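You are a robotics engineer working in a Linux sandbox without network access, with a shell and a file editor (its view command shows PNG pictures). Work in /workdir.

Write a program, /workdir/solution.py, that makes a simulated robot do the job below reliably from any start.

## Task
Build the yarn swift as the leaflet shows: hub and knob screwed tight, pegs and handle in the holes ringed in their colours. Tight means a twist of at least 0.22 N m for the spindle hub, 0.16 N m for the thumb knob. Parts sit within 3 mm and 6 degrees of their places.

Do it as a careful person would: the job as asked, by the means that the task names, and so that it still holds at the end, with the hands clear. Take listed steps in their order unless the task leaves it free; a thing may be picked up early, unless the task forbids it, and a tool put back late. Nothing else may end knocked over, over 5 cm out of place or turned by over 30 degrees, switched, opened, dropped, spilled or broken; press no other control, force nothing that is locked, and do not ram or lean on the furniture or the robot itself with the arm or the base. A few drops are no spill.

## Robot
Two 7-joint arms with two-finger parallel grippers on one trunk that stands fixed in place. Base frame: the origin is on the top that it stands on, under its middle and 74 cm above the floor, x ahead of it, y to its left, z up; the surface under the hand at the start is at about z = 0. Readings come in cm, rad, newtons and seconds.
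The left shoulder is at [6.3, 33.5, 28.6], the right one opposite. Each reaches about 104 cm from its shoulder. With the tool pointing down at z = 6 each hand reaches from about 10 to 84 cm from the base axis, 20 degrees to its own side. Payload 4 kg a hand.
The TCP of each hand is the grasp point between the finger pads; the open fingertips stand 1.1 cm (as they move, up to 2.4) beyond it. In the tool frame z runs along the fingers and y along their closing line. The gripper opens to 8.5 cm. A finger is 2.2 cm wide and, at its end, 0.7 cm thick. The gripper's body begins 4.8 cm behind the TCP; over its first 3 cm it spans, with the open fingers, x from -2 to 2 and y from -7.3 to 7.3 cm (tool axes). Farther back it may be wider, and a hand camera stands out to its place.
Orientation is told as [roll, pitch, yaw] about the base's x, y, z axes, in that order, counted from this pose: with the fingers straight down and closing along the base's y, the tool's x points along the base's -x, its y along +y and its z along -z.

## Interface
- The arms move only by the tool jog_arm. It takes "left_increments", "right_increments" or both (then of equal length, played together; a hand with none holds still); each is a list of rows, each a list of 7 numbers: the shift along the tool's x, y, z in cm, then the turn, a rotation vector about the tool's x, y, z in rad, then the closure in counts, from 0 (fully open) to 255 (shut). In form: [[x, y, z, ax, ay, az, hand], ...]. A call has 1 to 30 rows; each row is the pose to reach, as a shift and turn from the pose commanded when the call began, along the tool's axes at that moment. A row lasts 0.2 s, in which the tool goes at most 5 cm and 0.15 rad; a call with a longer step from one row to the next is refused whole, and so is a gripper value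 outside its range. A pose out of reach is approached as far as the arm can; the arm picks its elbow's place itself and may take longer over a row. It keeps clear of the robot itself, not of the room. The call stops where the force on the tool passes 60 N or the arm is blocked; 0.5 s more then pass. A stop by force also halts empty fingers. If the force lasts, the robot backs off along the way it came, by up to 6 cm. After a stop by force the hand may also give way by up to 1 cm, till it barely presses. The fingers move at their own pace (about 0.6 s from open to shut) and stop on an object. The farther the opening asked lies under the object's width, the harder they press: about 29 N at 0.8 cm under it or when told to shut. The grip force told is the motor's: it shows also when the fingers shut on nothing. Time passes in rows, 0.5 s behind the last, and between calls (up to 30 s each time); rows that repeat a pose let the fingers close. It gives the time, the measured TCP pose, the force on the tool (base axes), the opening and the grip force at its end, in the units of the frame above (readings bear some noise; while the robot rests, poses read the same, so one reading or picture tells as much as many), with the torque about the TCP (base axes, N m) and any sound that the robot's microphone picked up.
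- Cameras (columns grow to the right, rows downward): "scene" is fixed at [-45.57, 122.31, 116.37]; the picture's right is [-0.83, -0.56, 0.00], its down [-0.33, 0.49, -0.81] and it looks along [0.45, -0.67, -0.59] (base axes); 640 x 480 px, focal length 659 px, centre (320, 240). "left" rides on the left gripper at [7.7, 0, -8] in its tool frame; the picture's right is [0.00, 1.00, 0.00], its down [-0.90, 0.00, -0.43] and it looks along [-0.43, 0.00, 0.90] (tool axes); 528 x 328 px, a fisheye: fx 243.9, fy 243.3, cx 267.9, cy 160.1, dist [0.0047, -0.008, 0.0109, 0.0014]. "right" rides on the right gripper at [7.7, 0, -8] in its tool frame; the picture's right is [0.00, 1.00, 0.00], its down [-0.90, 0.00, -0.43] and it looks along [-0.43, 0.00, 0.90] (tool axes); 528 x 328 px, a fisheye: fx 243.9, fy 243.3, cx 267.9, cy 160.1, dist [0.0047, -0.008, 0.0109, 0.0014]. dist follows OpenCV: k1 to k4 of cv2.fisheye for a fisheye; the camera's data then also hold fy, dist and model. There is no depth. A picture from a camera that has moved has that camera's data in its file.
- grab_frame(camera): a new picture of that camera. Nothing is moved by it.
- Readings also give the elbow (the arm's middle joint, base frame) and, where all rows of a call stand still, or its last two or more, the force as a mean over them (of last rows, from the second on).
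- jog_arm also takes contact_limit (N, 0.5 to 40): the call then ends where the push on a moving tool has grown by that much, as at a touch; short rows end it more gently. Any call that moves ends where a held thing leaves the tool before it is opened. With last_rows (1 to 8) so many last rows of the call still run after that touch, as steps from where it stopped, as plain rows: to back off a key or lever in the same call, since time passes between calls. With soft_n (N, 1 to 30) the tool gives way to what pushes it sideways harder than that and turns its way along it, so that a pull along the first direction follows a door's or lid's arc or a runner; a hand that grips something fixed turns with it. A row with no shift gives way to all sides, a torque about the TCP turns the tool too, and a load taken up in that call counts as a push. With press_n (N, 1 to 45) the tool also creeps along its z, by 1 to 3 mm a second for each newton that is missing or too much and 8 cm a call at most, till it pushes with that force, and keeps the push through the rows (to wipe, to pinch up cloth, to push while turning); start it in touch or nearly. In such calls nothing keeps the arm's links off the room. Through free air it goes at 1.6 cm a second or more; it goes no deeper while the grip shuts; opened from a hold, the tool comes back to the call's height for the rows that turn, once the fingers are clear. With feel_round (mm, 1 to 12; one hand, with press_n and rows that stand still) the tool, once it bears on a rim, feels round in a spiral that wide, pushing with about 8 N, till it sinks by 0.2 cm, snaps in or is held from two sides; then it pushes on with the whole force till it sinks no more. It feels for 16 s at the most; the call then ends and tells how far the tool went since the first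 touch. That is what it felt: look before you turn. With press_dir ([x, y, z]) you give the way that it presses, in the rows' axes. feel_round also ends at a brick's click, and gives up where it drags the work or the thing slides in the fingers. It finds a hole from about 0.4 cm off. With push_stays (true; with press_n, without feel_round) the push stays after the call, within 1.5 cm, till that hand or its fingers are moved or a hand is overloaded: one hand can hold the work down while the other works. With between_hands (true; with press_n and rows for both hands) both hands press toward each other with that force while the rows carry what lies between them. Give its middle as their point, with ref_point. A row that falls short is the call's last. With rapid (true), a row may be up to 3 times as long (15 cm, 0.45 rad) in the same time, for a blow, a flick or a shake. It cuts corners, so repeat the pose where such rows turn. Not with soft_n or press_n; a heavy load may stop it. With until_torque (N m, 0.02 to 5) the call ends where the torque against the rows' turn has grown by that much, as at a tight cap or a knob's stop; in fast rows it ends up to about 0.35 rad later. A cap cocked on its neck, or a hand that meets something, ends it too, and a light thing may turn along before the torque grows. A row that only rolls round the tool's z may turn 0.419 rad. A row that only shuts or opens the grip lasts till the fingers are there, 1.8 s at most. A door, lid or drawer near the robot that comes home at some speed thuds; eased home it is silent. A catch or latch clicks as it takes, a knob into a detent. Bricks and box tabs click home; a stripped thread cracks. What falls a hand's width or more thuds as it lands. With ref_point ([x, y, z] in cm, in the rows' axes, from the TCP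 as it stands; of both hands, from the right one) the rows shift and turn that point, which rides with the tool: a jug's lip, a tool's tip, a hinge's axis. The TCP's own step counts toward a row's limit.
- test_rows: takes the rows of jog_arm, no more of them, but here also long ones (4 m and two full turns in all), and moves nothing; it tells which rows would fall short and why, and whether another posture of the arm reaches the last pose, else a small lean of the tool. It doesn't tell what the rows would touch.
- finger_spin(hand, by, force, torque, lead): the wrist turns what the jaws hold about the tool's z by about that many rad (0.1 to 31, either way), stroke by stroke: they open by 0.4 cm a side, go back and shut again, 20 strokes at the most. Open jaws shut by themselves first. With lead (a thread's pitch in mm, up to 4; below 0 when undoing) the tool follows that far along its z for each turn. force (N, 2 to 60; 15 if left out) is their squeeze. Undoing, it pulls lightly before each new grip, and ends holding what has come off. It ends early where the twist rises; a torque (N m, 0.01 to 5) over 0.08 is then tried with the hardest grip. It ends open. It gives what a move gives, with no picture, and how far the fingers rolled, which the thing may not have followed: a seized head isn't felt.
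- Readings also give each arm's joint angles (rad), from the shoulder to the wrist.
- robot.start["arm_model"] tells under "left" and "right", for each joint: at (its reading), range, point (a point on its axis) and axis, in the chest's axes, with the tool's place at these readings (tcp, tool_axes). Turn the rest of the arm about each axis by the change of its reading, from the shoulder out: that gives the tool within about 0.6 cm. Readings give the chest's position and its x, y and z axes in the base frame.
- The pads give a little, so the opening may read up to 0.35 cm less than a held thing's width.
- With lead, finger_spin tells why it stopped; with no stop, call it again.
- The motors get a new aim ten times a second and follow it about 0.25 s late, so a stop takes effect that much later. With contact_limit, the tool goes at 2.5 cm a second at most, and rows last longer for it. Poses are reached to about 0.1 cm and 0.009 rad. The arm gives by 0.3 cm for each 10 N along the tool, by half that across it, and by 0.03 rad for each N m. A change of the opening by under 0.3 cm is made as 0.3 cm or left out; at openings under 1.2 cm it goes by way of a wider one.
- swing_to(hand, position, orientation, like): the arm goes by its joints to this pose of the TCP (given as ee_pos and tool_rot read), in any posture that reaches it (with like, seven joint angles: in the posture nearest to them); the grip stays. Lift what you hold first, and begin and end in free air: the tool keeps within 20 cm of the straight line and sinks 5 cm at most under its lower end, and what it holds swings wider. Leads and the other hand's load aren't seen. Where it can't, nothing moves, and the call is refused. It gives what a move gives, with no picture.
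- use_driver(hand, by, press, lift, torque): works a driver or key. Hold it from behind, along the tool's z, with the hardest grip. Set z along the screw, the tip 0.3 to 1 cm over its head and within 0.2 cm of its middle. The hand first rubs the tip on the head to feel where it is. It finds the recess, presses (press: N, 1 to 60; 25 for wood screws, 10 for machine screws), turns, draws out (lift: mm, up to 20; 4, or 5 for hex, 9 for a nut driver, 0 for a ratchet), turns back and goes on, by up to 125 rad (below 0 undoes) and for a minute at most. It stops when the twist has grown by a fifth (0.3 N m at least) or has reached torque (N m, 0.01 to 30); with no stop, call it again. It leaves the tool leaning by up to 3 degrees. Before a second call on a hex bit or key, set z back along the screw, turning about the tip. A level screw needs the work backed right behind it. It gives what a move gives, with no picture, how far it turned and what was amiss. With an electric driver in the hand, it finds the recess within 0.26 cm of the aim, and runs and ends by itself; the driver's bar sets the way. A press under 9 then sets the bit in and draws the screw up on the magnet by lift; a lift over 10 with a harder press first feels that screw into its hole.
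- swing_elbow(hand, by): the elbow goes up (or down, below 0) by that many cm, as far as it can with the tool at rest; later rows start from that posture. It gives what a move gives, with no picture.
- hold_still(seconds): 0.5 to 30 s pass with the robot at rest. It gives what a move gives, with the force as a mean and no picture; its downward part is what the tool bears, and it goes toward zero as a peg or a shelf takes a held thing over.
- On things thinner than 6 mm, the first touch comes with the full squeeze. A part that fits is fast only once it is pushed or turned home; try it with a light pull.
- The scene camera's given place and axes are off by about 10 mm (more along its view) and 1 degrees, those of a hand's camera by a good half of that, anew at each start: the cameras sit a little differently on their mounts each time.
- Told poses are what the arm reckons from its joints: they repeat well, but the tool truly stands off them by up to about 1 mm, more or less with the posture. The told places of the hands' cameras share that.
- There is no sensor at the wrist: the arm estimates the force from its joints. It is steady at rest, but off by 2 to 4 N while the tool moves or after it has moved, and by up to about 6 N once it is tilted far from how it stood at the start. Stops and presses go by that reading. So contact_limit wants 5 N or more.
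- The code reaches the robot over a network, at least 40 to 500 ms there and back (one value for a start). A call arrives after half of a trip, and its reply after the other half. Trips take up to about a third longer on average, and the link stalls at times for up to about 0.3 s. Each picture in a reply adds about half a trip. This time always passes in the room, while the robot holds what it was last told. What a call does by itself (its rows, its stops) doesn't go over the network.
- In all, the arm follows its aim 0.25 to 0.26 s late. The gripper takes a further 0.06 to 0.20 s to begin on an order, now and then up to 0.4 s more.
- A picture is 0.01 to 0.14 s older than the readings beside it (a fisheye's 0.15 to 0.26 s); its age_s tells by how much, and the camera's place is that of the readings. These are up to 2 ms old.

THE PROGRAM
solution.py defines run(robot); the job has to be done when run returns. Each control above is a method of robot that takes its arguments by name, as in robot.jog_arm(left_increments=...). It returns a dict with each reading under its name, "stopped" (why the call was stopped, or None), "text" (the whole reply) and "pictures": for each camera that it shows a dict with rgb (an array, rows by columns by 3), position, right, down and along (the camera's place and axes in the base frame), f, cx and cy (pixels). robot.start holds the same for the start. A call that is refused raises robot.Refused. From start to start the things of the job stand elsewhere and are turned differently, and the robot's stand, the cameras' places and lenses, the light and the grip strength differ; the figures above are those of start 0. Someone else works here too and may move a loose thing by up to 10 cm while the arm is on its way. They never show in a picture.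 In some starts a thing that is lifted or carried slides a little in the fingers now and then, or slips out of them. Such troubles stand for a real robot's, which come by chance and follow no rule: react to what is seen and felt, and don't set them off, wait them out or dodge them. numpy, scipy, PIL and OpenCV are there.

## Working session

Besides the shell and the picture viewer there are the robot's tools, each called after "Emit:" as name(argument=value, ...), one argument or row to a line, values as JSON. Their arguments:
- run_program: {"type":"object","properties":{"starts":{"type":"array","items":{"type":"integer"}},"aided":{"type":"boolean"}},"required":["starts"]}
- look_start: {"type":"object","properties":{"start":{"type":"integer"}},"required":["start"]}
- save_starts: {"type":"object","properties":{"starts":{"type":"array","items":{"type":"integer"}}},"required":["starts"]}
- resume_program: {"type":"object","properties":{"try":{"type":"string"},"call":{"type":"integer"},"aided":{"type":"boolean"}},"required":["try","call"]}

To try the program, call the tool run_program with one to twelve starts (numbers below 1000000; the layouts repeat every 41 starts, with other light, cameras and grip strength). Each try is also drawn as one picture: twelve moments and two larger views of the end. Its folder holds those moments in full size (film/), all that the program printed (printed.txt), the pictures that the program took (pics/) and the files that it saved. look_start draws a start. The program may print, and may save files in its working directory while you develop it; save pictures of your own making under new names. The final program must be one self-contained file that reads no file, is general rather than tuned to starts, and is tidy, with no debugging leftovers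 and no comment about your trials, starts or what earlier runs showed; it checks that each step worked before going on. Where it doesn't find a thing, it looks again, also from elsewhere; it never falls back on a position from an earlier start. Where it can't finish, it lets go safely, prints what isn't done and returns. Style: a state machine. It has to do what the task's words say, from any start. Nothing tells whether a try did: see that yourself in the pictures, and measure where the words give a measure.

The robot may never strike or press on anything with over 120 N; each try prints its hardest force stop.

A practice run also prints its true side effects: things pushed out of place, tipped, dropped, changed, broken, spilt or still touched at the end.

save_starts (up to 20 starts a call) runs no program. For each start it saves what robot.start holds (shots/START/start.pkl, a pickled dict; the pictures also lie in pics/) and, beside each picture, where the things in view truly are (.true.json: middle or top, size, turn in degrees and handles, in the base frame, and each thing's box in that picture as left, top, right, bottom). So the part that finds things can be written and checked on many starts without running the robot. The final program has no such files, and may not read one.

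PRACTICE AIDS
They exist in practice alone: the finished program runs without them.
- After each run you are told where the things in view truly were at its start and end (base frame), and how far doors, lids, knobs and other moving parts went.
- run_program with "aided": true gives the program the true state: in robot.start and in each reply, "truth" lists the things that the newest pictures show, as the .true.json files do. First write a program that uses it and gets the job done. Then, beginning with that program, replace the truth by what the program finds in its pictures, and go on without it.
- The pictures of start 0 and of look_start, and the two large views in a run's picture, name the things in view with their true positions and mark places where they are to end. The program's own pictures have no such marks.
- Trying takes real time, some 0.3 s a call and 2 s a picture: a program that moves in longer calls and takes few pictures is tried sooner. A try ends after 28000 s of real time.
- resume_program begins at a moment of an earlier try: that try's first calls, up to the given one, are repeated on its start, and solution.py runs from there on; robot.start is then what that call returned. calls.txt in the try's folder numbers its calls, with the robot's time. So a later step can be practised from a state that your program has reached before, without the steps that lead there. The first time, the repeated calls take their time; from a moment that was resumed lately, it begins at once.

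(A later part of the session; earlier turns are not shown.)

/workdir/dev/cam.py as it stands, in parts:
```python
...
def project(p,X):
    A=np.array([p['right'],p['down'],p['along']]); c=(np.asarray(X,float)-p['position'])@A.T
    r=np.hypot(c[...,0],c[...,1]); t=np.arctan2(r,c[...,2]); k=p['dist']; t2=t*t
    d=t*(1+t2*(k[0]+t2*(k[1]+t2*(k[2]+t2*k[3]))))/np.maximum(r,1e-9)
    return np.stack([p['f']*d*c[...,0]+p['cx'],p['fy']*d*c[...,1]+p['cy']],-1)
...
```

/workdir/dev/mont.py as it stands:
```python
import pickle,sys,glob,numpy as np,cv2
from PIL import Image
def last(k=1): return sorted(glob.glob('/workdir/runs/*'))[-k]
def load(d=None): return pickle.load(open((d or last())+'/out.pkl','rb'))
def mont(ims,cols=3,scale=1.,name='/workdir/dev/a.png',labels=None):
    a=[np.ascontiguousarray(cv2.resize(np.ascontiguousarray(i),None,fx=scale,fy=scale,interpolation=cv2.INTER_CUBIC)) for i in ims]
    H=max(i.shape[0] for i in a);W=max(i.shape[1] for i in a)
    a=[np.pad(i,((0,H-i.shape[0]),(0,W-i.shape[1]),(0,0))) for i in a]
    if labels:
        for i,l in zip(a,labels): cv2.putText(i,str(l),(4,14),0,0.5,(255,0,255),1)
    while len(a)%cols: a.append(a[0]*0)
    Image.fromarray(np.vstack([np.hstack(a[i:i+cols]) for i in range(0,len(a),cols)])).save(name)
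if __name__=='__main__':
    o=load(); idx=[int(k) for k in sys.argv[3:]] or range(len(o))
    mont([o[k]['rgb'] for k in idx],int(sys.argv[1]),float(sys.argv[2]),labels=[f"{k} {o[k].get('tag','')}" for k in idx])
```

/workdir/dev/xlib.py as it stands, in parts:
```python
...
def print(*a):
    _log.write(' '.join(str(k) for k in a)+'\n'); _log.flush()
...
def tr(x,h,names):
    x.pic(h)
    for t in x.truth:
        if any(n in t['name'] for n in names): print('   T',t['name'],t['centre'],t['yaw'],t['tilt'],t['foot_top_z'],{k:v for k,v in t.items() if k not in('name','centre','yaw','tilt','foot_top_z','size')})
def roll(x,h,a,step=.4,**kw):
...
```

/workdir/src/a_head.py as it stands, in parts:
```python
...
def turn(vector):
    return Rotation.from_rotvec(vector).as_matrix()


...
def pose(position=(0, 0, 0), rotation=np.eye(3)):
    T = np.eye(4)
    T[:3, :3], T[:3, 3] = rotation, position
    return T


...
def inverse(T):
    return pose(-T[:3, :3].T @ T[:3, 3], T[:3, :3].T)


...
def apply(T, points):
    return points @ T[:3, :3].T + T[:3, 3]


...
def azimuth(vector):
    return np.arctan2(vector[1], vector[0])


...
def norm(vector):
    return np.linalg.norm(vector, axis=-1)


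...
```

View /workdir/dev/a.png

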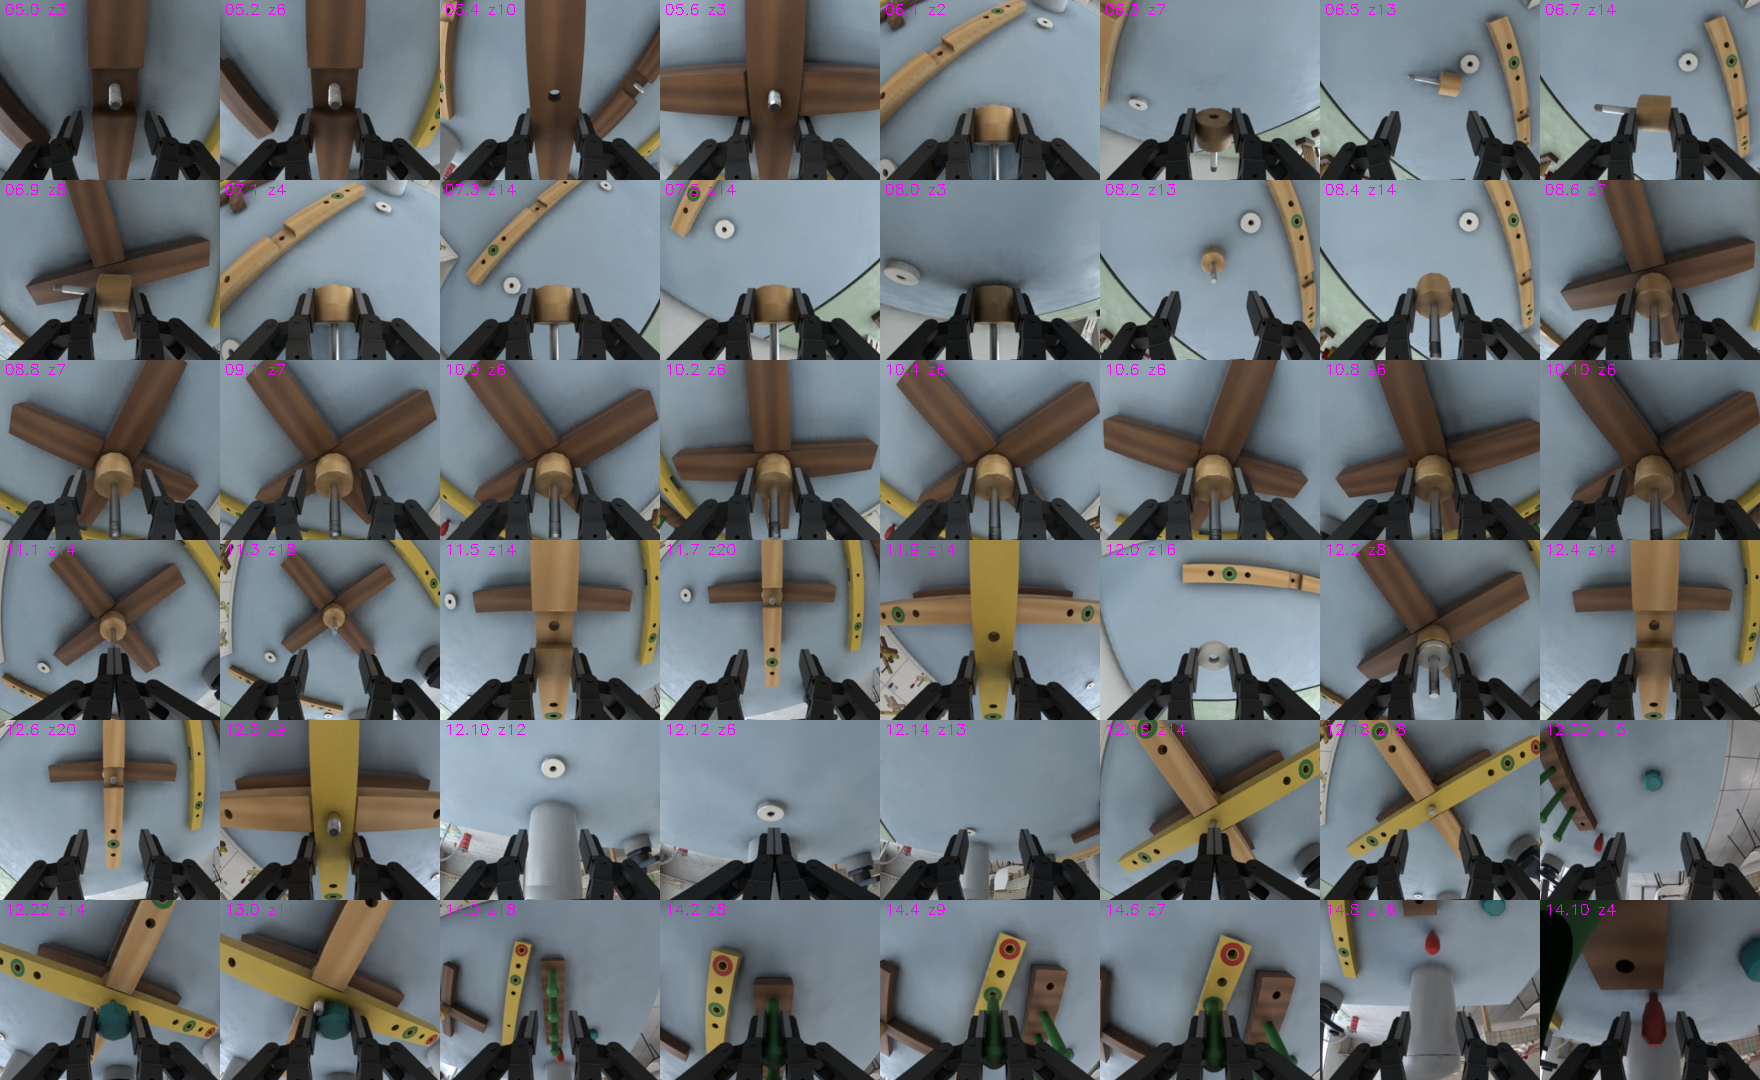

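```bash
cd /workdir; cat > src/b_shapes.py <<'E'

# ---------------------------------------------------------------- shapes

BLUE, BROWN, TAN, YELLOW, GREEN, TEAL, RED, GREY, DARK, MINT = range(10)
NOTHING = -1


class Solid:
    """A convex piece of one colour, spanned between two polygons of equal corner count."""

    def __init__(self, bottom, top, colour):
        n = len(bottom)
        self.colour = colour
        self.corners = np.vstack([bottom, top]).astype(float)
        self.low, self.high = self.corners.min(0), self.corners.max(0)
        self.centre = (self.low + self.high) / 2
        self.radius = norm(self.corners - self.centre).max()
        i, j = np.arange(n), (np.arange(n) + 1) % n
        faces = np.vstack([np.c_[i, j, j + n], [[0, 1, 2], [n, n + 1, n + 2]]])
        a, b, c = (self.corners[faces[:, k]] for k in range(3))
        normals = np.cross(b - a, c - a)
        normals *= (np.sign(np.sum(normals * (a - self.centre), 1)) / norm(normals))[:, None]
        self.normals, self.offsets = normals, np.sum(normals * a, 1)
        self.edges = np.vstack([np.c_[i, j], np.c_[i + n, j + n], np.c_[j, j + n]])
        self.edge_faces = np.vstack([np.c_[i, np.full(n, n)], np.c_[i, np.full(n, n + 1)], np.c_[i, j]])
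        self.is_mark = (self.high - self.low).min() < 0.05

    def hit(self, origin, rays):
        """How far along each unit ray the solid begins; inf where the ray misses it."""
        distance = np.full(len(rays), np.inf)
        to_centre = self.centre - origin
        near = np.flatnonzero(to_centre @ to_centre - np.maximum(rays @ to_centre, 0) ** 2 < self.radius ** 2)
        if len(near):
            slope = rays[near] @ self.normals.T
            t = (self.offsets - self.normals @ origin) / np.where(np.abs(slope) < 1e-9, 1e-9, slope)
            enter = np.where(slope <= -1e-9, t, -np.inf).max(1)
            leave = np.where(slope > -1e-9, t, np.inf).min(1)
            distance[near] = np.where((enter < leave) & (enter > 0), enter, np.inf)
        return distance

    def outline(self, eye, spacing):
        """Points on the silhouette as seen from eye, an angle of spacing apart, with their outward directions."""
        front = self.normals @ eye > self.offsets
        edges = self.edges[front[self.edge_faces[:, 0]] != front[self.edge_faces[:, 1]]]
        start, along = self.corners[edges[:, 0]], self.corners[edges[:, 1]] - self.corners[edges[:, 0]]
        sight = start + along / 2 - eye
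        seen_length = np.cumsum(norm(np.cross(along, sight)) / norm(sight) ** 2)
        if not len(edges):
            return start, along
        steps = np.interp(np.arange(spacing / 2, seen_length[-1], spacing), np.r_[0, seen_length], np.arange(len(edges) + 1))
        index = steps.astype(int)
        points = start[index] + along[index] * (steps - index)[:, None]
        outward = np.cross(along[index], points - eye)
        return points, outward * (np.sign(np.sum(outward * (points - self.centre), 1)) / norm(outward))[:, None]

    def skin(self, spacing):
        """Points all over the surface, about spacing apart."""
        axes = [np.linspace(a, b, int((b - a) / spacing) + 2) for a, b in zip(self.low, self.high)]
        points = np.stack(np.meshgrid(*axes), -1).reshape(-1, 3)
        height = points @ self.normals.T - self.offsets
        face, outside = height.argmax(1), height.max(1)
        return (points - self.normals[face] * outside[:, None])[np.abs(outside) < 0.55 * spacing]


def box(x, y, z, colour):
    square = [(x[0], y[0]), (x[1], y[0]), (x[1], y[1]), (x[0], y[1])]
    return Solid(np.c_[square, [z[0]] * 4], np.c_[square, [z[1]] * 4], colour)


def turned(profile, colour, x=0.0, sides=24):
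    """The solids of a turned shape, given as (height, radius) pairs, about an upright axis through x."""
    angles = (np.arange(sides) + 0.5) * 2 * np.pi / sides
    rims = [np.c_[x + r * np.cos(angles), r * np.sin(angles), np.full(sides, z)] for z, r in profile]
    return [Solid(a, b, colour) for a, b in zip(rims, rims[1:]) if b[0, 2] != a[0, 2]]


def mark(x, z, radius, colour, layer=1):
    """A painted disc, or the mouth of a hole, on a level face; a negative layer puts it on an underside."""
    return turned([(z, radius), (z + 0.004 * layer, radius)], colour, x)


def notched_bar(length, width, height, notch_up, colour):
    y, gap = (-width / 2, width / 2), width / 2 + 0.05
    web = (0, height / 2) if notch_up else (height / 2, height)
    return [box((-length / 2, -gap), y, (0, height), colour), box((gap, length / 2), y, (0, height), colour),
            box((-gap, gap), y, web, colour)]


def swift_arm(notch_up, colour):
    solids = notched_bar(40, 3, ARM_HEIGHT, notch_up, colour) + mark(0, 1.1 if notch_up else ARM_HEIGHT, 0.41, DARK)
    solids += mark(0, 0 if notch_up else 1.1, 0.41, DARK, -1)
    for side in (-1, 1):
        solids += mark(side * PEG_HOLE, ARM_HEIGHT, 1.17, GREEN) + mark(side * PEG_HOLE, ARM_HEIGHT, 0.6, colour, 2)
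        for x in (9.5, PEG_HOLE, 15.5):
            solids += mark(side * x, ARM_HEIGHT, 0.5, DARK, 3)
    return solids


class Shape:
    """What one kind of thing looks like. Its origin is the middle of its underside; a bar lies along x."""

    def __init__(self, solids, is_turned=False, skin_spacing=0.6):
        self.solids, self.is_turned = solids, is_turned
        self.colour = solids[0].colour
        self.bulk = [solid for solid in solids if not solid.is_mark]
        self.corners = np.vstack([solid.corners for solid in self.bulk])
        self.size = np.ptp(self.corners, axis=0)
        self.middle = self.corners.min(0) + self.size / 2
        self.cloud = np.vstack([solid.skin(skin_spacing) for solid in self.bulk])
        self.boxes = np.array([[solid.low, solid.high] for solid in self.bulk])


FOOT_HEIGHT, HUB_HEIGHT, RING_HEIGHT, ARM_HEIGHT = 2.7, 3.0, 0.8, 2.2
STUD_TOP, SPINDLE_LENGTH, TENON = 4.1, 8.0, 1.3
PEG_HOLE, HANDLE_HOLE, BLOCK_HOLES, BLOCK_HEIGHT = 12.5, 18.5, (-9.0, -4.5, 0.0, 4.5, 9.0), 2.4

SHAPES = {
    "studded foot bar": Shape(notched_bar(26, 3.6, FOOT_HEIGHT, True, BROWN) + turned([(1.35, 0.38), (STUD_TOP, 0.38)], GREY)),
    "cross foot bar": Shape(notched_bar(26, 3.6, FOOT_HEIGHT, False, BROWN) + mark(0, FOOT_HEIGHT, 0.43, DARK)
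                            + mark(0, 1.35, 0.43, DARK, -1)),
    "lower arm": Shape(swift_arm(True, TAN)),
    "upper arm": Shape(swift_arm(False, YELLOW) + mark(HANDLE_HOLE, ARM_HEIGHT, 1.17, RED)
                       + mark(HANDLE_HOLE, ARM_HEIGHT, 0.6, YELLOW, 2) + mark(HANDLE_HOLE, ARM_HEIGHT, 0.5, DARK, 3)),
    "spindle hub": Shape(turned([(0, 1.79), (HUB_HEIGHT, 1.79)], TAN) + mark(0, 0, 0.43, DARK, -1)
                         + turned([(HUB_HEIGHT, 0.37), (SPINDLE_LENGTH, 0.37)], GREY), True),
    "bearing ring": Shape(turned([(0, 1.55), (RING_HEIGHT, 1.55)], GREY), True),
    "thumb knob": Shape(turned([(0, 1.84), (1.8, 1.84), (2.3, 1.4)], TEAL, sides=8) + mark(0, 0, 0.43, DARK, -1), True),
    "skein peg": Shape(turned([(0, 0.45), (TENON, 0.45), (TENON, 0.7), (8.2, 0.7), (8.6, 0.9), (9.1, 0.9), (9.4, 0.5)], GREEN), True),
    "winding handle": Shape(turned([(0, 0.45), (TENON, 0.45), (TENON, 0.7), (2.5, 0.85), (3.7, 1.1), (4.8, 0.95), (5.3, 0.5)], RED), True),
    "peg block": Shape([box((-11.2, 11.2), (-2.2, 2.2), (0, BLOCK_HEIGHT), BROWN)]
                       + [solid for x in BLOCK_HOLES for solid in mark(x, BLOCK_HEIGHT, 0.5, DARK)]),
    "leaflet": Shape([Solid([(-9.65, -21, 0), (9.65, -21, 0), (9.65, 21, 0), (-9.65, 21, 0)],
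                            [(-0.2, -21, 26.5), (0.2, -21, 26.5), (0.2, 21, 26.5), (-0.2, 21, 26.5)], GREY)], skin_spacing=1.5),
}


def fingertip(opening):
    """How far the fingertips stand beyond the TCP."""
    return np.interp(opening, [1.7, 3.25, 4.4, 5.9, 7.3, 8.5], [2.41, 2.34, 2.19, 1.9, 1.55, 1.12])


def gripper_boxes(opening):
    """The gripper, its camera and the wrist as boxes (low and high corner) in the tool frame."""
    half, tip = opening / 2, fingertip(opening)
    finger = [[(-1.1, half, tip - 0.8), (1.1, half + 0.75, tip)],
              [(-1.1, half, tip - 4.0), (1.1, half + 1.4, tip - 0.6)],
              [(-1.9, half - 0.2, tip - 6.0), (1.9, half + 3.0, tip - 3.9)],
              [(-1.9, half / 2, -6.5), (1.9, min(7.3, half + 4.7), tip - 5.5)]]
    mirrored = [[(x0, -y1, z0), (x1, -y0, z1)] for (x0, y0, z0), (x1, y1, z1) in finger]
    body = [[(-2.0, -7.3, -10.0), (2.0, 7.3, -4.8)], [(-3.8, -4.3, -16.0), (3.8, 4.3, -7.8)],
            [(3.0, -2.2, -13.0), (10.0, 2.2, -7.4)], [(-4.7, -4.9, -36.0), (9.0, 4.9, -14.0)]]
    return np.array(finger + mirrored + body)


def cast(eye, rays, bodies):
    """Distance, colour and solid (as its id) of what each unit ray meets first; bodies are (solids, pose) pairs."""
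    distance, colour, which = np.full(len(rays), np.inf), np.full(len(rays), NOTHING), np.zeros(len(rays), np.int64)
    for solids, T in bodies:
        origin, local_rays = (eye - T[:3, 3]) @ T[:3, :3], rays @ T[:3, :3]
        for solid in solids:
            t = solid.hit(origin, local_rays)
            nearer = t < distance
            distance[nearer], colour[nearer], which[nearer] = t[nearer], solid.colour, id(solid)
    return distance, colour, which

E
cat > dev/dv.py <<'E'
import sys,glob,pickle,json,time
sys.path.insert(0,'/workdir/dev')
from mont import mont,load
import numpy as np
np.set_printoptions(precision=3,suppress=True,linewidth=200)
def src(*names):
    g={'__name__':'sol'}
    for f in sorted(glob.glob('/workdir/src/*.py')):
        if f.split('/')[-1][0] in names[0]: exec(compile(open(f).read(),f,'exec'),g)
    return g
def truths(o):
    T={}
    for p in o:
        for t in p['truth'] or []: T[(t['name'],tuple(t['centre']))]=t
    return list(T.values())
def tpose(S,t):
    n=t['name'].replace('yarn swift leaflet','leaflet'); sh=S['SHAPES'][n]
    yaw=np.radians(t['yaw'])+(np.pi/2 if n in('leaflet','peg block') else 0)
    R=S['turn']([0,0,yaw])
    if t['tilt']>45: R=R@S['turn']([0,np.pi/2,0])
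    c=np.array(t['centre'],float)
    T=S['pose'](c-R@sh.middle,R)
    T[2,3]+=t['foot_top_z'][0]-S['apply'](T,sh.corners)[:,2].min()
    return n,T
E
cat > dev/t1.py <<'E'
from dv import *
import cv2
from cam import project
S=src('ab'); globals().update({k:v for k,v in S.items() if not k.startswith('__')})
rows={}
for d in sorted(glob.glob('/workdir/runs/017*')):
    o=load(d); T=[tpose(S,t) for t in truths(o)]
    for h in('left','right'):
      tab=[];acc={}
      for p in o[2:]:
        if p['hand']!=h: continue
        im=cv2.GaussianBlur(p['rgb'].astype(np.float32),(0,0),.8)
        eye=p['position']; st=p['st']; tool=pose(st[h+'_ee_pos'],Rotation.from_euler('xyz',st[h+'_tool_rot']).as_matrix()@TOOL_DOWN)
        bodies=[(SHAPES[n].solids,P) for n,P in T]+[([box(*(b+[[-.3],[.3]]).T,DARK) for b in gripper_boxes(8.5)[:10]],tool)]
        g=np.stack(np.meshgrid(np.arange(10,48,.5),np.arange(-25,25,.5),[0]),-1).reshape(-1,3)
        def samp(P):
            r=P-eye; r/=norm(r)[:,None]; dist,c,_=cast(eye,r,bodies); uv=project(p,P).round().astype(int)
            ok=(uv[:,0]>20)&(uv[:,0]<508)&(uv[:,1]>2)&(uv[:,1]<326)&(dist>norm(P-eye)-.3)
            return im[uv[ok,1],uv[ok,0]],c[ok]
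        v,c=samp(g); t=np.median(v[c==NOTHING],0); tab.append(t)
        for n,P in T:
            sh=SHAPES[n]
            if n=='leaflet': continue
            pts=sh.cloud
            if not sh.is_turned: pts=pts[(np.abs(pts[:,1])<.7)&(pts[:,2]>2)&(np.abs(pts[:,0])>3)&(np.abs(pts[:,0])<8)]
            elif n=='bearing ring': pts=np.array([[np.cos(a),np.sin(a),.8] for a in range(6)])
            elif n=='spindle hub': pts=np.array([[-1.8,0,1.5]])
            else: pts=np.array([[0,0,sh.size[2]-.2]])
            v,c=samp(apply(P,pts))
            if len(v[c==sh.colour]): acc.setdefault(n,[]).append(np.median(v[c==sh.colour],0)/t)
      tab=np.array(tab); L=np.log(tab)
      s=f"{d.split('start')[1]:>2}{h[0]} {tab.mean(0).round()} da{np.ptp(L[:,0]-L[:,1]):.2f} dl{np.ptp(L[:,1]):.2f}"
      for n in('cross foot bar','lower arm','upper arm','skein peg','thumb knob','winding handle','bearing ring'):
        if n in acc:
            l=np.log(np.median(acc[n],0)); s+=f" |{l[0]-l[1]:5.2f}{l[2]-l[1]:6.2f}{l.mean():6.2f}"
        else: s+=' |'+' '*17
      print(s)
E
cd dev; time python3 t1.py
```

```text
11l [ 95. 109. 118.] da0.00 dl0.09 | 0.39 -0.27 -0.56 | 0.33 -0.36 -0.01 | 0.24 -0.62 -0.04 |-0.02 -0.04 -0.13 |-0.19 -0.02 -0.12 | 0.13 -0.01 -0.07 | 0.06 -0.05 -0.14
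11r [102. 117. 123.] da0.01 dl0.10 | 0.38 -0.29 -0.54 | 0.29 -0.37 -0.16 | 0.28 -0.81 -0.07 |-0.45 -0.63 -0.84 |-0.68 -0.06 -0.50 | 1.29 -0.13 -0.86 |                 
13l [119. 136. 145.] da0.00 dl0.15 | 0.34 -0.24 -0.50 | 0.30 -0.39  0.02 | 0.26 -0.79 -0.14 |-0.16 -0.20 -0.43 |-0.68 -0.05 -0.56 |                  | 0.11 -0.10  0.30
13r [122. 133. 140.] da0.00 dl0.20 |                  | 0.29 -0.32 -0.25 | 0.26 -0.78 -0.13 |-0.25 -0.56 -0.85 |-0.54 -0.04 -0.58 | 0.37 -0.01 -0.29 | 0.07 -0.05  0.01
15l [126. 144. 153.] da0.01 dl0.14 | 0.38 -0.31 -0.53 | 0.30 -0.42 -0.00 | 0.25 -0.80 -0.06 |-0.50 -0.57 -0.68 |-0.77 -0.06 -0.62 | 1.10 -0.11 -0.59 | 0.11 -0.09  0.30
15r [123. 150. 160.] da0.01 dl0.14 | 0.23 -0.12 -0.18 | 0.23 -0.21  0.03 | 0.26 -0.77 -0.11 | 0.21 -0.30 -0.83 |-0.73 -0.02 -0.53 | 0.31  0.00 -0.33 | 0.10 -0.05  0.10
 2l [119. 139. 156.] da0.01 dl0.10 | 0.39 -0.28 -0.64 | 0.32 -0.39 -0.13 |                  |                  |                  |                  | 0.05 -0.04 -0.01
 2r [118. 130. 139.] da0.01 dl0.05 | 0.39 -0.28 -0.64 | 0.29 -0.39 -0.11 | 0.27 -0.73 -0.05 |-0.19 -0.21 -0.33 |-0.48 -0.06 -0.46 | 0.35 -0.02 -0.21 | 0.05 -0.04  0.11
20l [127. 142. 154.] da0.00 dl0.07 | 0.39 -0.31 -0.77 | 0.32 -0.44 -0.09 | 0.25 -0.81 -0.21 |                  |-0.77 -0.06 -0.62 |                  | 0.10 -0.10  0.24
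20r [141. 156. 164.] da0.00 dl0.08 | 0.35 -0.28 -0.70 | 0.26 -0.32 -0.10 | 0.25 -0.71 -0.14 |-0.04 -0.06 -0.17 |-0.38 -0.04 -0.32 | 0.14 -0.01 -0.11 | 0.05 -0.05  0.07
22l [133. 152. 168.] da0.01 dl0.14 | 0.41 -0.32 -0.66 | 0.25 -0.28  0.04 | 0.24 -0.70 -0.20 |-0.01 -0.00 -0.13 |-0.02 -0.01 -0.13 | 0.01  0.01 -0.07 | 0.04 -0.03  0.16
22r [103. 118. 132.] da0.01 dl0.15 | 0.37 -0.27 -0.59 | 0.27 -0.29 -0.15 | 0.27 -0.82 -0.15 |-0.03 -0.45 -0.85 |-0.57 -0.07 -0.56 | 0.50 -0.00 -0.46 | 0.07 -0.05 -0.09
23l [132. 140. 147.] da0.01 dl0.07 | 0.40 -0.31 -0.70 | 0.30 -0.42 -0.02 | 0.25 -0.82 -0.17 |-0.39 -0.44 -0.49 |-0.77 -0.04 -0.52 | 0.90 -0.04 -0.47 | 0.09 -0.08  0.23
23r [124. 134. 140.] da0.00 dl0.04 | 0.27 -0.16 -0.36 | 0.24 -0.26  0.15 | 0.25 -0.81 -0.13 |-0.36 -0.54 -0.75 |-0.75 -0.07 -0.62 | 1.03 -0.09 -0.72 | 0.10 -0.07  0.24
24l [113. 122. 130.] da0.01 dl0.05 | 0.39 -0.33 -0.66 | 0.30 -0.40 -0.06 | 0.24 -0.68  0.02 |-0.57 -0.54 -0.78 |-0.71 -0.05 -0.56 | 0.79 -0.02 -0.62 | 0.09 -0.08  0.28
24r [133. 144. 149.] da0.00 dl0.02 | 0.32 -0.20 -0.51 | 0.25 -0.29  0.03 | 0.25 -0.77 -0.05 | 0.04 -0.45 -0.79 |-0.63 -0.03 -0.52 | 0.62 -0.01 -0.59 | 0.06 -0.04  0.15
 3l [121. 134. 143.] da0.01 dl0.09 | 0.40 -0.33 -0.73 | 0.30 -0.42 -0.00 | 0.23 -0.69 -0.06 |                  |                  | 0.46 -0.11 -0.34 | 0.07 -0.06  0.31
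 3r [116. 131. 140.] da0.01 dl0.13 | 0.37 -0.32 -0.67 | 0.29 -0.36 -0.06 | 0.26 -0.83 -0.07 |-0.28 -0.35 -0.54 |-0.58 -0.06 -0.57 | 1.10 -0.11 -0.78 | 0.09 -0.07  0.08
 4l [118. 137. 145.] da0.01 dl0.10 | 0.40 -0.32 -0.60 | 0.30 -0.41 -0.09 | 0.23 -0.75 -0.30 |                  |-0.29 -0.02 -0.40 |                  | 0.06 -0.03 -0.02
 4r [123. 139. 147.] da0.00 dl0.07 | 0.37 -0.28 -0.54 | 0.31 -0.38 -0.03 | 0.26 -0.79 -0.12 |-0.43 -0.54 -0.71 |-0.62 -0.05 -0.56 | 1.14 -0.12 -0.72 | 0.12 -0.10  0.12
 7l [123. 139. 149.] da0.01 dl0.06 | 0.38 -0.32 -0.69 | 0.33 -0.43 -0.14 |                  |                  |-0.53 -0.06 -0.49 | 1.10 -0.06 -0.79 | 0.11 -0.11  0.27
 7r [107. 117. 124.] da0.00 dl0.11 | 0.39 -0.33 -0.73 | 0.32 -0.39 -0.11 | 0.27 -0.87 -0.10 |-0.43 -0.57 -0.66 |-0.76 -0.06 -0.63 | 0.87 -0.10 -0.58 | 0.11 -0.10  0.23
 8l [147. 165. 172.] da0.01 dl0.03 | 0.40 -0.33 -0.77 | 0.32 -0.42 -0.12 | 0.26 -0.78 -0.12 |-0.23 -0.26 -0.47 |-0.72 -0.05 -0.60 | 0.54 -0.03 -0.38 | 0.06 -0.05  0.02
 8r [116. 131. 135.] da0.01 dl0.11 |                  | 0.26 -0.29  0.01 | 0.27 -0.86 -0.11 |-0.31 -0.40 -0.70 |-0.56 -0.04 -0.47 | 0.83 -0.06 -0.59 | 0.08 -0.06  0.19
real	0m1.849s
user	0m1.889s
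sys	0m0.092s
```

```bash
cd /workdir; python3 - <<'E'
import re
s=open('src/b_shapes.py').read()
s=s.replace("BLUE, BROWN, TAN, YELLOW, GREEN, TEAL, RED, GREY, DARK, MINT = range(10)\nNOTHING = -1","BLUE, BROWN, TAN, YELLOW, GREEN, TEAL, RED, GREY, DARK, MINT, STEEL, HIDDEN, NOTHING = range(13)")
s=s.replace("(STUD_TOP, 0.38)], GREY)","(STUD_TOP, 0.38)], STEEL)").replace("(SPINDLE_LENGTH, 0.37)], GREY)","(SPINDLE_LENGTH, 0.37)], STEEL)")
s=s.replace('''def cast(eye''','''def finger_solids(opening):
    """What the hand's own camera sees of the gripper, in the tool frame."""
    half, tip = opening / 2, fingertip(opening)
    solids = [box((-2.0, 2.0), (-3.0, 3.0), (-7.0, -4.7), HIDDEN)]
    for s in (-1, 1):
        def level(z, x, inner, outer):
            return [(-x, s * inner, z), (x, s * inner, z), (x, s * outer, z), (-x, s * outer, z)]
        solids += [Solid(level(tip + 0.05, 1.15, half - 0.03, half + 1.0), level(tip - 3.9, 1.15, half - 0.03, half + 1.5), HIDDEN),
                   Solid(level(tip - 3.7, 1.9, half - 0.1, half + 2.9), level(-7.0, 2.0, 0.4 + half / 4, 7.4), HIDDEN)]
    return solids


def cast(eye''')
open('src/b_shapes.py','w').write(s)
E
cat > src/c_vision.py <<'E'

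# ---------------------------------------------------------------- pictures

# Colours relative to the table top's: log(red / green), log(blue / green) and log brightness, lit and shaded.
PALETTE = np.array([
    (BLUE, 0, 0, 0), (BLUE, 0, 0.01, -0.55), (GREY, 0.11, -0.09, 0.3), (GREY, 0.11, -0.08, -0.3),
    (DARK, 0.09, -0.05, -1.1), (DARK, 0.16, -0.12, -1.8), (MINT, 0.03, -0.2, 0.15),
    (BROWN, 0.37, -0.29, -0.55), (BROWN, 0.36, -0.28, -1.15), (TAN, 0.3, -0.39, 0), (TAN, 0.33, -0.48, -0.6),
    (YELLOW, 0.25, -0.72, -0.05), (YELLOW, 0.26, -0.8, -0.7), (GREEN, -0.45, -0.53, -0.8), (GREEN, -0.25, -0.35, -0.7),
    (GREEN, -0.3, -0.35, -1.5), (TEAL, -0.7, -0.05, -0.6), (TEAL, -0.42, -0.03, -0.5), (TEAL, -0.45, -0.03, -1.3),
    (RED, 1.05, -0.1, -0.75), (RED, 0.6, -0.04, -0.5), (RED, 0.75, -0.05, -1.4)], np.float32)
PALETTE_WEIGHTS = np.array([1, 1, 0.25], np.float32)

# LOOKS_LIKE[colour, label]: a surface of that colour may get that label in a picture.
LOOKS_LIKE = np.eye(NOTHING + 1, dtype=bool)
LOOKS_LIKE[STEEL, [GREY, DARK]] = True


def sample(image, pixels, interpolation=cv2.INTER_LINEAR, outside=0):
    """The image's values at a two-dimensional array of pixels."""
    return cv2.remap(image, pixels.astype(np.float32), None, interpolation, borderValue=outside)


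class View:
    """One picture of a hand camera, with each pixel labelled by its colour."""

    def __init__(self, picture, hand):
        self.hand = hand
        self.told_camera = camera_pose(picture)
        self.tool = self.told_camera @ inverse(hand.told_mount)
        self.focal = np.array([picture["f"], picture["fy"]])
        self.centre = np.array([picture["cx"], picture["cy"]])
        self.distortion = np.r_[np.array(picture["dist"])[::-1], 1.0]
        self.rgb = np.asarray(picture["rgb"], np.float32)
        self.fingers = (finger_solids(hand.opening), self.tool)
        red, green, blue = np.log(cv2.GaussianBlur(self.rgb, (0, 0), 0.8) + 5).transpose(2, 0, 1)
        self.tints = np.dstack([red - green, blue - green, (red + green + blue) / 3])
        rows, columns = np.indices(red.shape)
        self.in_lens = np.hypot(columns - self.centre[0], rows - self.centre[1]) < 258
        self.labels = None

    @property
    def camera(self):
        return self.told_camera @ self.hand.correction

    @property
    def eye(self):
        return self.camera[:3, 3]

    def project(self, points, camera=None):
        local = apply(inverse(self.camera if camera is None else camera), points)
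        radius = np.maximum(np.hypot(local[..., 0], local[..., 1]), 1e-9)
        angle = np.arctan2(radius, local[..., 2])
        scale = angle * np.polyval(self.distortion, np.minimum(angle, 1.3) ** 2) / radius
        return local[..., :2] * scale[..., None] * self.focal + self.centre

    def table_tints(self):
        """The tints seen in front of the robot, where most of the picture is table top."""
        x, y = np.meshgrid(np.arange(10, 46, 0.5), np.arange(-25, 25, 0.5))
        pixels = self.project(np.dstack([x, y, 0 * x]))
        seen = sample(self.unhidden([self.fingers]).astype(np.uint8), pixels, cv2.INTER_NEAREST) > 0
        return sample(self.tints, pixels)[seen]

    def label(self):
        """Label the pixels, taking the table top as the measure of colour cast and of brightness."""
        self.tints[..., :2] -= self.hand.table_tint
        clear = self.unhidden([self.fingers])
        brightness = self.tints[..., 2]
        table = (clear & (norm(self.tints[..., :2]) < 0.05)).astype(np.float32)
        usual = np.percentile(brightness[table > 0 if table.sum() > 500 else clear], 60)
        table *= np.abs(brightness - usual) < 0.5
        total, weight = (cv2.blur(cv2.blur(a, (91, 91)), (91, 91)) for a in (table * brightness, table))
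        brightness -= (total + 0.05 * usual) / (weight + 0.05)
        scaled = PALETTE[:, 1:] * PALETTE_WEIGHTS
        distance = (scaled ** 2).sum(1) - 2 * (self.tints * PALETTE_WEIGHTS) @ scaled.T
        self.labels = np.where(clear, PALETTE[distance.argmin(2), 0], HIDDEN).astype(np.uint8)
        return self

    def unhidden(self, bodies):
        """The pixels that none of the bodies covers."""
        covered = np.zeros(self.in_lens.shape, np.uint8)
        for solids, T in bodies:
            eye = apply(inverse(T), self.eye)
            for solid in solids:
                pixels = self.project(apply(T, solid.outline(eye, 0.01)[0]))
                if len(pixels) > 2 and not solid.is_mark:
                    around = pixels - pixels.mean(0)
                    cv2.fillPoly(covered, [pixels[np.argsort(np.arctan2(*around.T))].round().astype(np.int32)], 1)
        return self.in_lens & (cv2.dilate(covered, np.ones((3, 3), np.uint8)) == 0)

    def labels_at(self, pixels):
        return sample(self.labels, pixels, cv2.INTER_NEAREST, HIDDEN)

    def meets(self, points, bodies):
        """Colour and solid of what the sight lines through the points meet first."""
        rays = points - self.eye
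        return cast(self.eye, rays / norm(rays)[:, None], bodies + [self.fingers])


def camera_pose(picture):
    axes = np.array([picture["right"], picture["down"], picture["along"]], float).T
    return pose(picture["position"], Rotation.from_matrix(axes).as_matrix())


def table_tint(views):
    """The tint of the table top in one camera's pictures: the densest cluster among the bluer tints."""
    tints = np.vstack([view.table_tints() for view in views])[:, :2]
    blueness = tints[:, 1] - tints[:, 0]
    tint = np.median(tints[blueness >= np.median(blueness)], 0)
    for _ in range(5):
        tint = tints[norm(tints - tint) < 0.05].mean(0)
    return tint


# ---------------------------------------------------------------- fitting shapes to pictures

class Outline:
    """The visible outline of one part in one view, and where the picture shows it."""

    def __init__(self, view, part, others, reach):
        self.view, self.part = view, part
        self.points, self.normals, self.found = np.zeros((0, 3)), np.zeros((0, 2)), np.zeros((0, 2))
        points, outward, colours, self.expected = self.visible(others)
        if not self.expected:
            return
        pixels = view.project(points)
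        normals = view.project(points + 0.01 * outward) - pixels
        scale = norm(normals) / 0.01
        normals /= norm(normals)[:, None]
        offset, valid, self.expected = self.search(pixels, normals, colours, np.maximum(reach * scale, 2.5))
        self.points = apply(inverse(part.pose), points[valid])
        self.normals, self.found = normals[valid], (pixels + offset[:, None] * normals)[valid]

    def visible(self, others):
        """Outline points that nothing covers and that have another colour beyond them."""
        view, part = self.view, self.part
        eye = apply(inverse(part.pose), view.eye)
        pieces = [(solid, *solid.outline(eye, 0.008 if solid.radius < 2 else 0.016)) for solid in part.shape.solids
                  if solid.radius / norm(solid.centre - eye) > 0.016]
        if not pieces:
            return None, None, None, 0
        points = apply(part.pose, np.vstack([p for _, p, _ in pieces]))
        outward = np.vstack([o for _, _, o in pieces]) @ part.pose[:3, :3].T
        colours, solids = (np.concatenate([np.full(len(p), f(solid)) for solid, p, _ in pieces]) for f in (lambda s: s.colour, id))
        keep = view.labels_at(view.project(points)[None])[0] != HIDDEN if len(points) else np.zeros(0, bool)
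        points, outward, colours, solids = points[keep], outward[keep], colours[keep], solids[keep]
        pixel = outward * norm(points - view.eye)[:, None] / view.focal[0]
        probes = np.vstack([points + k * pixel for k in (-2, -0.3, 0.7, 2.5)])
        distance, seen, met = (a.reshape(4, -1) for a in view.meets(probes, [part.body] + [other.body for other in others]))
        keep = ((met[1] == solids) & (seen[0] == colours) & (seen[2] != colours) & (seen[3] == seen[2]) & (seen[2] != HIDDEN)
                & (distance[2] > distance[1] - 0.3))
        return points[keep], outward[keep], colours[keep], int(keep.sum())

    def search(self, pixels, normals, colours, reach):
        """Along each normal: the offset at which the colour ends, first by the labels, then to a part of a pixel."""
        view = self.view
        span = np.ceil(min(reach.max(), 40)) + 3
        steps = np.arange(-span, span + 1)
        line = pixels[:, None] + steps[:, None] * normals[:, None]
        labels = view.labels_at(line)
        inside = np.where((colours == DARK)[:, None], -sample(view.tints, line)[..., 2] / 0.4, LOOKS_LIKE[colours[:, None], labels])
        step = sum(inside[:, 2 - k:-3 - k] - inside[:, 3 + k:inside.shape[1] - 2 + k] for k in range(3)) / 3
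        middle = steps[2:-3] + 0.5
        step = np.minimum(step, 1.5) * (np.abs(middle) <= reach[:, None]) * (labels[:, 5:] != HIDDEN) * (labels[:, :-5] != HIDDEN)
        best = (step * (1 - 0.3 * np.abs(middle) / reach[:, None])).argmax(1)
        valid = step[np.arange(len(best)), best] > 0.5
        expected = int((labels[:, int(span) - 3:int(span) + 4] != HIDDEN).all(1).sum())
        offset = middle[best]
        fine = np.arange(-3.5, 3.6, 0.5)
        along = np.c_[-normals[:, 1], normals[:, 0]]
        for _ in range(2):
            line = pixels[:, None] + (offset[:, None] + fine)[..., None] * normals[:, None]
            profile = sum(sample(view.rgb, line + k * along[:, None]) for k in (-1, 0, 1))
            inner, outer = profile[:, :3].mean(1), profile[:, -3:].mean(1)
            contrast = outer - inner
            hue = outer - inner * (np.sum(outer * inner, 1) / (np.sum(inner * inner, 1) + 1))[:, None]
            contrast = np.where((norm(hue) > HUE * norm(contrast))[:, None], hue, contrast)
            slope = np.maximum(np.diff(np.sum(profile * contrast[:, None], 2), axis=1), 0) ** 2 + 1e-9
            slope *= np.exp(-(fine[1:] - 0.25) ** 2 / 12)
            offset = offset + np.sum(slope * (fine[1:] - 0.25), 1) / slope.sum(1)
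        return offset, valid, expected

    def errors(self, part_pose, camera):
        """The distances, in pixels, between the projected outline and the one in the picture."""
        return np.sum((self.view.project(apply(part_pose, self.points), camera) - self.found) * self.normals, 1)

    def matched(self, tolerance=1.5):
        return int(np.sum(np.abs(self.errors(self.part.pose, self.view.camera)) < tolerance))

HUE=0.25
def motion(values):
    return pose(values[:3], turn(values[3:]))


def adjust(outlines_at, groups, reaches):
    """Least squares on outlines, searched within each of the reaches in turn.

    A group is (things, frame, spread): parts that move as one about the frame, or one hand whose camera is corrected;
    spread is how far each of the six shifts and turns is expected to go, 0 for not at all. Returns the last outlines.
    """
    spread = np.array([s for _, _, s in groups], float)
    free = np.argwhere(spread > 0)
    total = np.zeros_like(spread)
    for reach in reaches:
        outlines = outlines_at(reach)
        used = [outline for outline in outlines if len(outline.points)]
        for softness in (2.0, 1.0, 0.5) if used else ():
            errors = [outline.errors(outline.part.pose, outline.view.camera) for outline in used]
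            slopes = np.zeros((len(free), sum(map(len, errors))))
            for row, (g, k) in zip(slopes, free):
                things, frame, _ = groups[g]
                nudge, start = motion(np.eye(6)[k] * 1e-4), 0
                for outline, error in zip(used, errors):
                    if outline.part in things:
                        moved = outline.errors(frame @ nudge @ inverse(frame) @ outline.part.pose, outline.view.camera)
                    else:
                        moved = outline.errors(outline.part.pose, outline.view.camera @ nudge) if outline.view.hand in things else error
                    row[start:start + len(error)] = (moved - error) / 1e-4
                    start += len(error)
            errors = np.concatenate(errors)
            weights = 0.3 / (1 + (errors / (softness * max(1.0, np.median(np.abs(errors)) * 2))) ** 2)
            stiffness = spread[spread > 0] ** -2.0
            step = np.zeros_like(spread)
            step[spread > 0] = -np.linalg.solve(slopes * weights @ slopes.T + np.diag(stiffness),
                                                slopes * weights @ errors + stiffness * total[spread > 0])
            total += step
            for (things, frame, _), values in zip(groups, step):
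                for thing in things:
                    if frame is None:
                        thing.correction = thing.correction @ motion(values)
                    else:
                        thing.pose = frame @ motion(values) @ inverse(frame) @ thing.pose
    return outlines


class Part:
    """One thing on the table; pose is None while its place isn't known."""

    def __init__(self, name, T=None):
        self.name, self.shape, self.pose = name, SHAPES[name], T

    @property
    def body(self):
        return self.shape.solids, self.pose

    @property
    def middle(self):
        return apply(self.pose, self.shape.middle)

    @property
    def cloud(self):
        return apply(self.pose, self.shape.cloud)

    @property
    def yaw(self):
        return azimuth(self.pose[:, 0])

    @property
    def upright(self):
        return self.pose[2, 2] > 0.95

E
cat >> dev/dv.py <<'E'
class FH: pass
def views_of(S,o,tint_from=None):
    H={}
    for h in('left','right'):
        ps=[p for p in o if p['hand']==h]
        if not ps: continue
        f=FH(); f.side=h; f.correction=np.eye(4); M=[]
        for p in ps:
            st=p['st']; tool=S['pose'](st[h+'_ee_pos'],S['Rotation'].from_euler('xyz',st[h+'_tool_rot']).as_matrix()@S['TOOL_DOWN'])
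            M.append(S['inverse'](tool)@S['camera_pose'](p))
        M=np.array(M); f.told_mount=S['pose'](M[:,:3,3].mean(0),S['Rotation'].from_matrix(M[:,:3,:3]).mean().as_matrix()); H[h]=f
    V=[]
    for p in o:
        f=H[p['hand']]; f.opening=p['st'][p['hand']+'_width']; V.append(S['View'](p,f))
    for h,f in H.items(): f.table_tint=S['table_tint']([v for v in V if v.hand is f])
    for v in V: v.label()
    return V,H
COL=np.array([(90,130,220),(110,60,30),(240,170,100),(255,240,0),(0,170,0),(0,200,200),(255,0,0),(230,230,230),(0,0,0),(170,255,170),(255,0,255),(120,0,120),(0,0,0)],np.uint8)
import cv2
def overlay(v,outs,k=2):
    im=cv2.resize(v.rgb.astype(np.uint8),None,fx=k,fy=k,interpolation=cv2.INTER_CUBIC)
    for o in outs:
        if o.view is not v or not len(o.points): continue
        P=v.project(o.points@o.part.pose[:3,:3].T+o.part.pose[:3,3])
        for q,c in((o.found,(0,255,0)),(P,(255,0,255))):
            for a in ((q+.5)*k).astype(int):
                if 0<=a[0]<im.shape[1] and 0<=a[1]<im.shape[0]: im[a[1],a[0]]=c
    return im
E
cat > dev/t2.py <<'E'
from dv import *
S=src('abc'); globals().update({k:v for k,v in S.items() if not k.startswith('__')})
ims=[]
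for d,idx in(('017_start22',(3,4)),('017_start11',(2,5)),('014_start0',(2,4,17)),('012_start0',(0,4)),('005_start0',(4,)),('008_start0',(6,)),('012_start0',(22,))):
    o=load('/workdir/runs/'+d); t=time.time(); V,H=views_of(S,o); print((time.time()-t)/len(V),[h.table_tint for h in H.values()])
    for i in idx: ims+=[V[i].rgb.astype(np.uint8),COL[V[i].labels]]
mont(ims,4,.85)
E
cd dev; python3 t2.py
```

```text
0.025632262229919434 [array([-0.129,  0.098], dtype=float32), array([-0.126,  0.116], dtype=float32)]
0.023722559213638306 [array([-0.119,  0.081], dtype=float32), array([-0.127,  0.049], dtype=float32)]
0.02490179000362273 [array([-0.1  ,  0.081], dtype=float32)]
0.022952208916346233 [array([-0.103,  0.059], dtype=float32), array([-0.096,  0.075], dtype=float32)]
0.018714087350027903 [array([-0.104,  0.062], dtype=float32)]
0.018280320697360568 [array([-0.108,  0.064], dtype=float32)]
0.01820582151412964 [array([-0.103,  0.059], dtype=float32), array([-0.096,  0.075], dtype=float32)]
```

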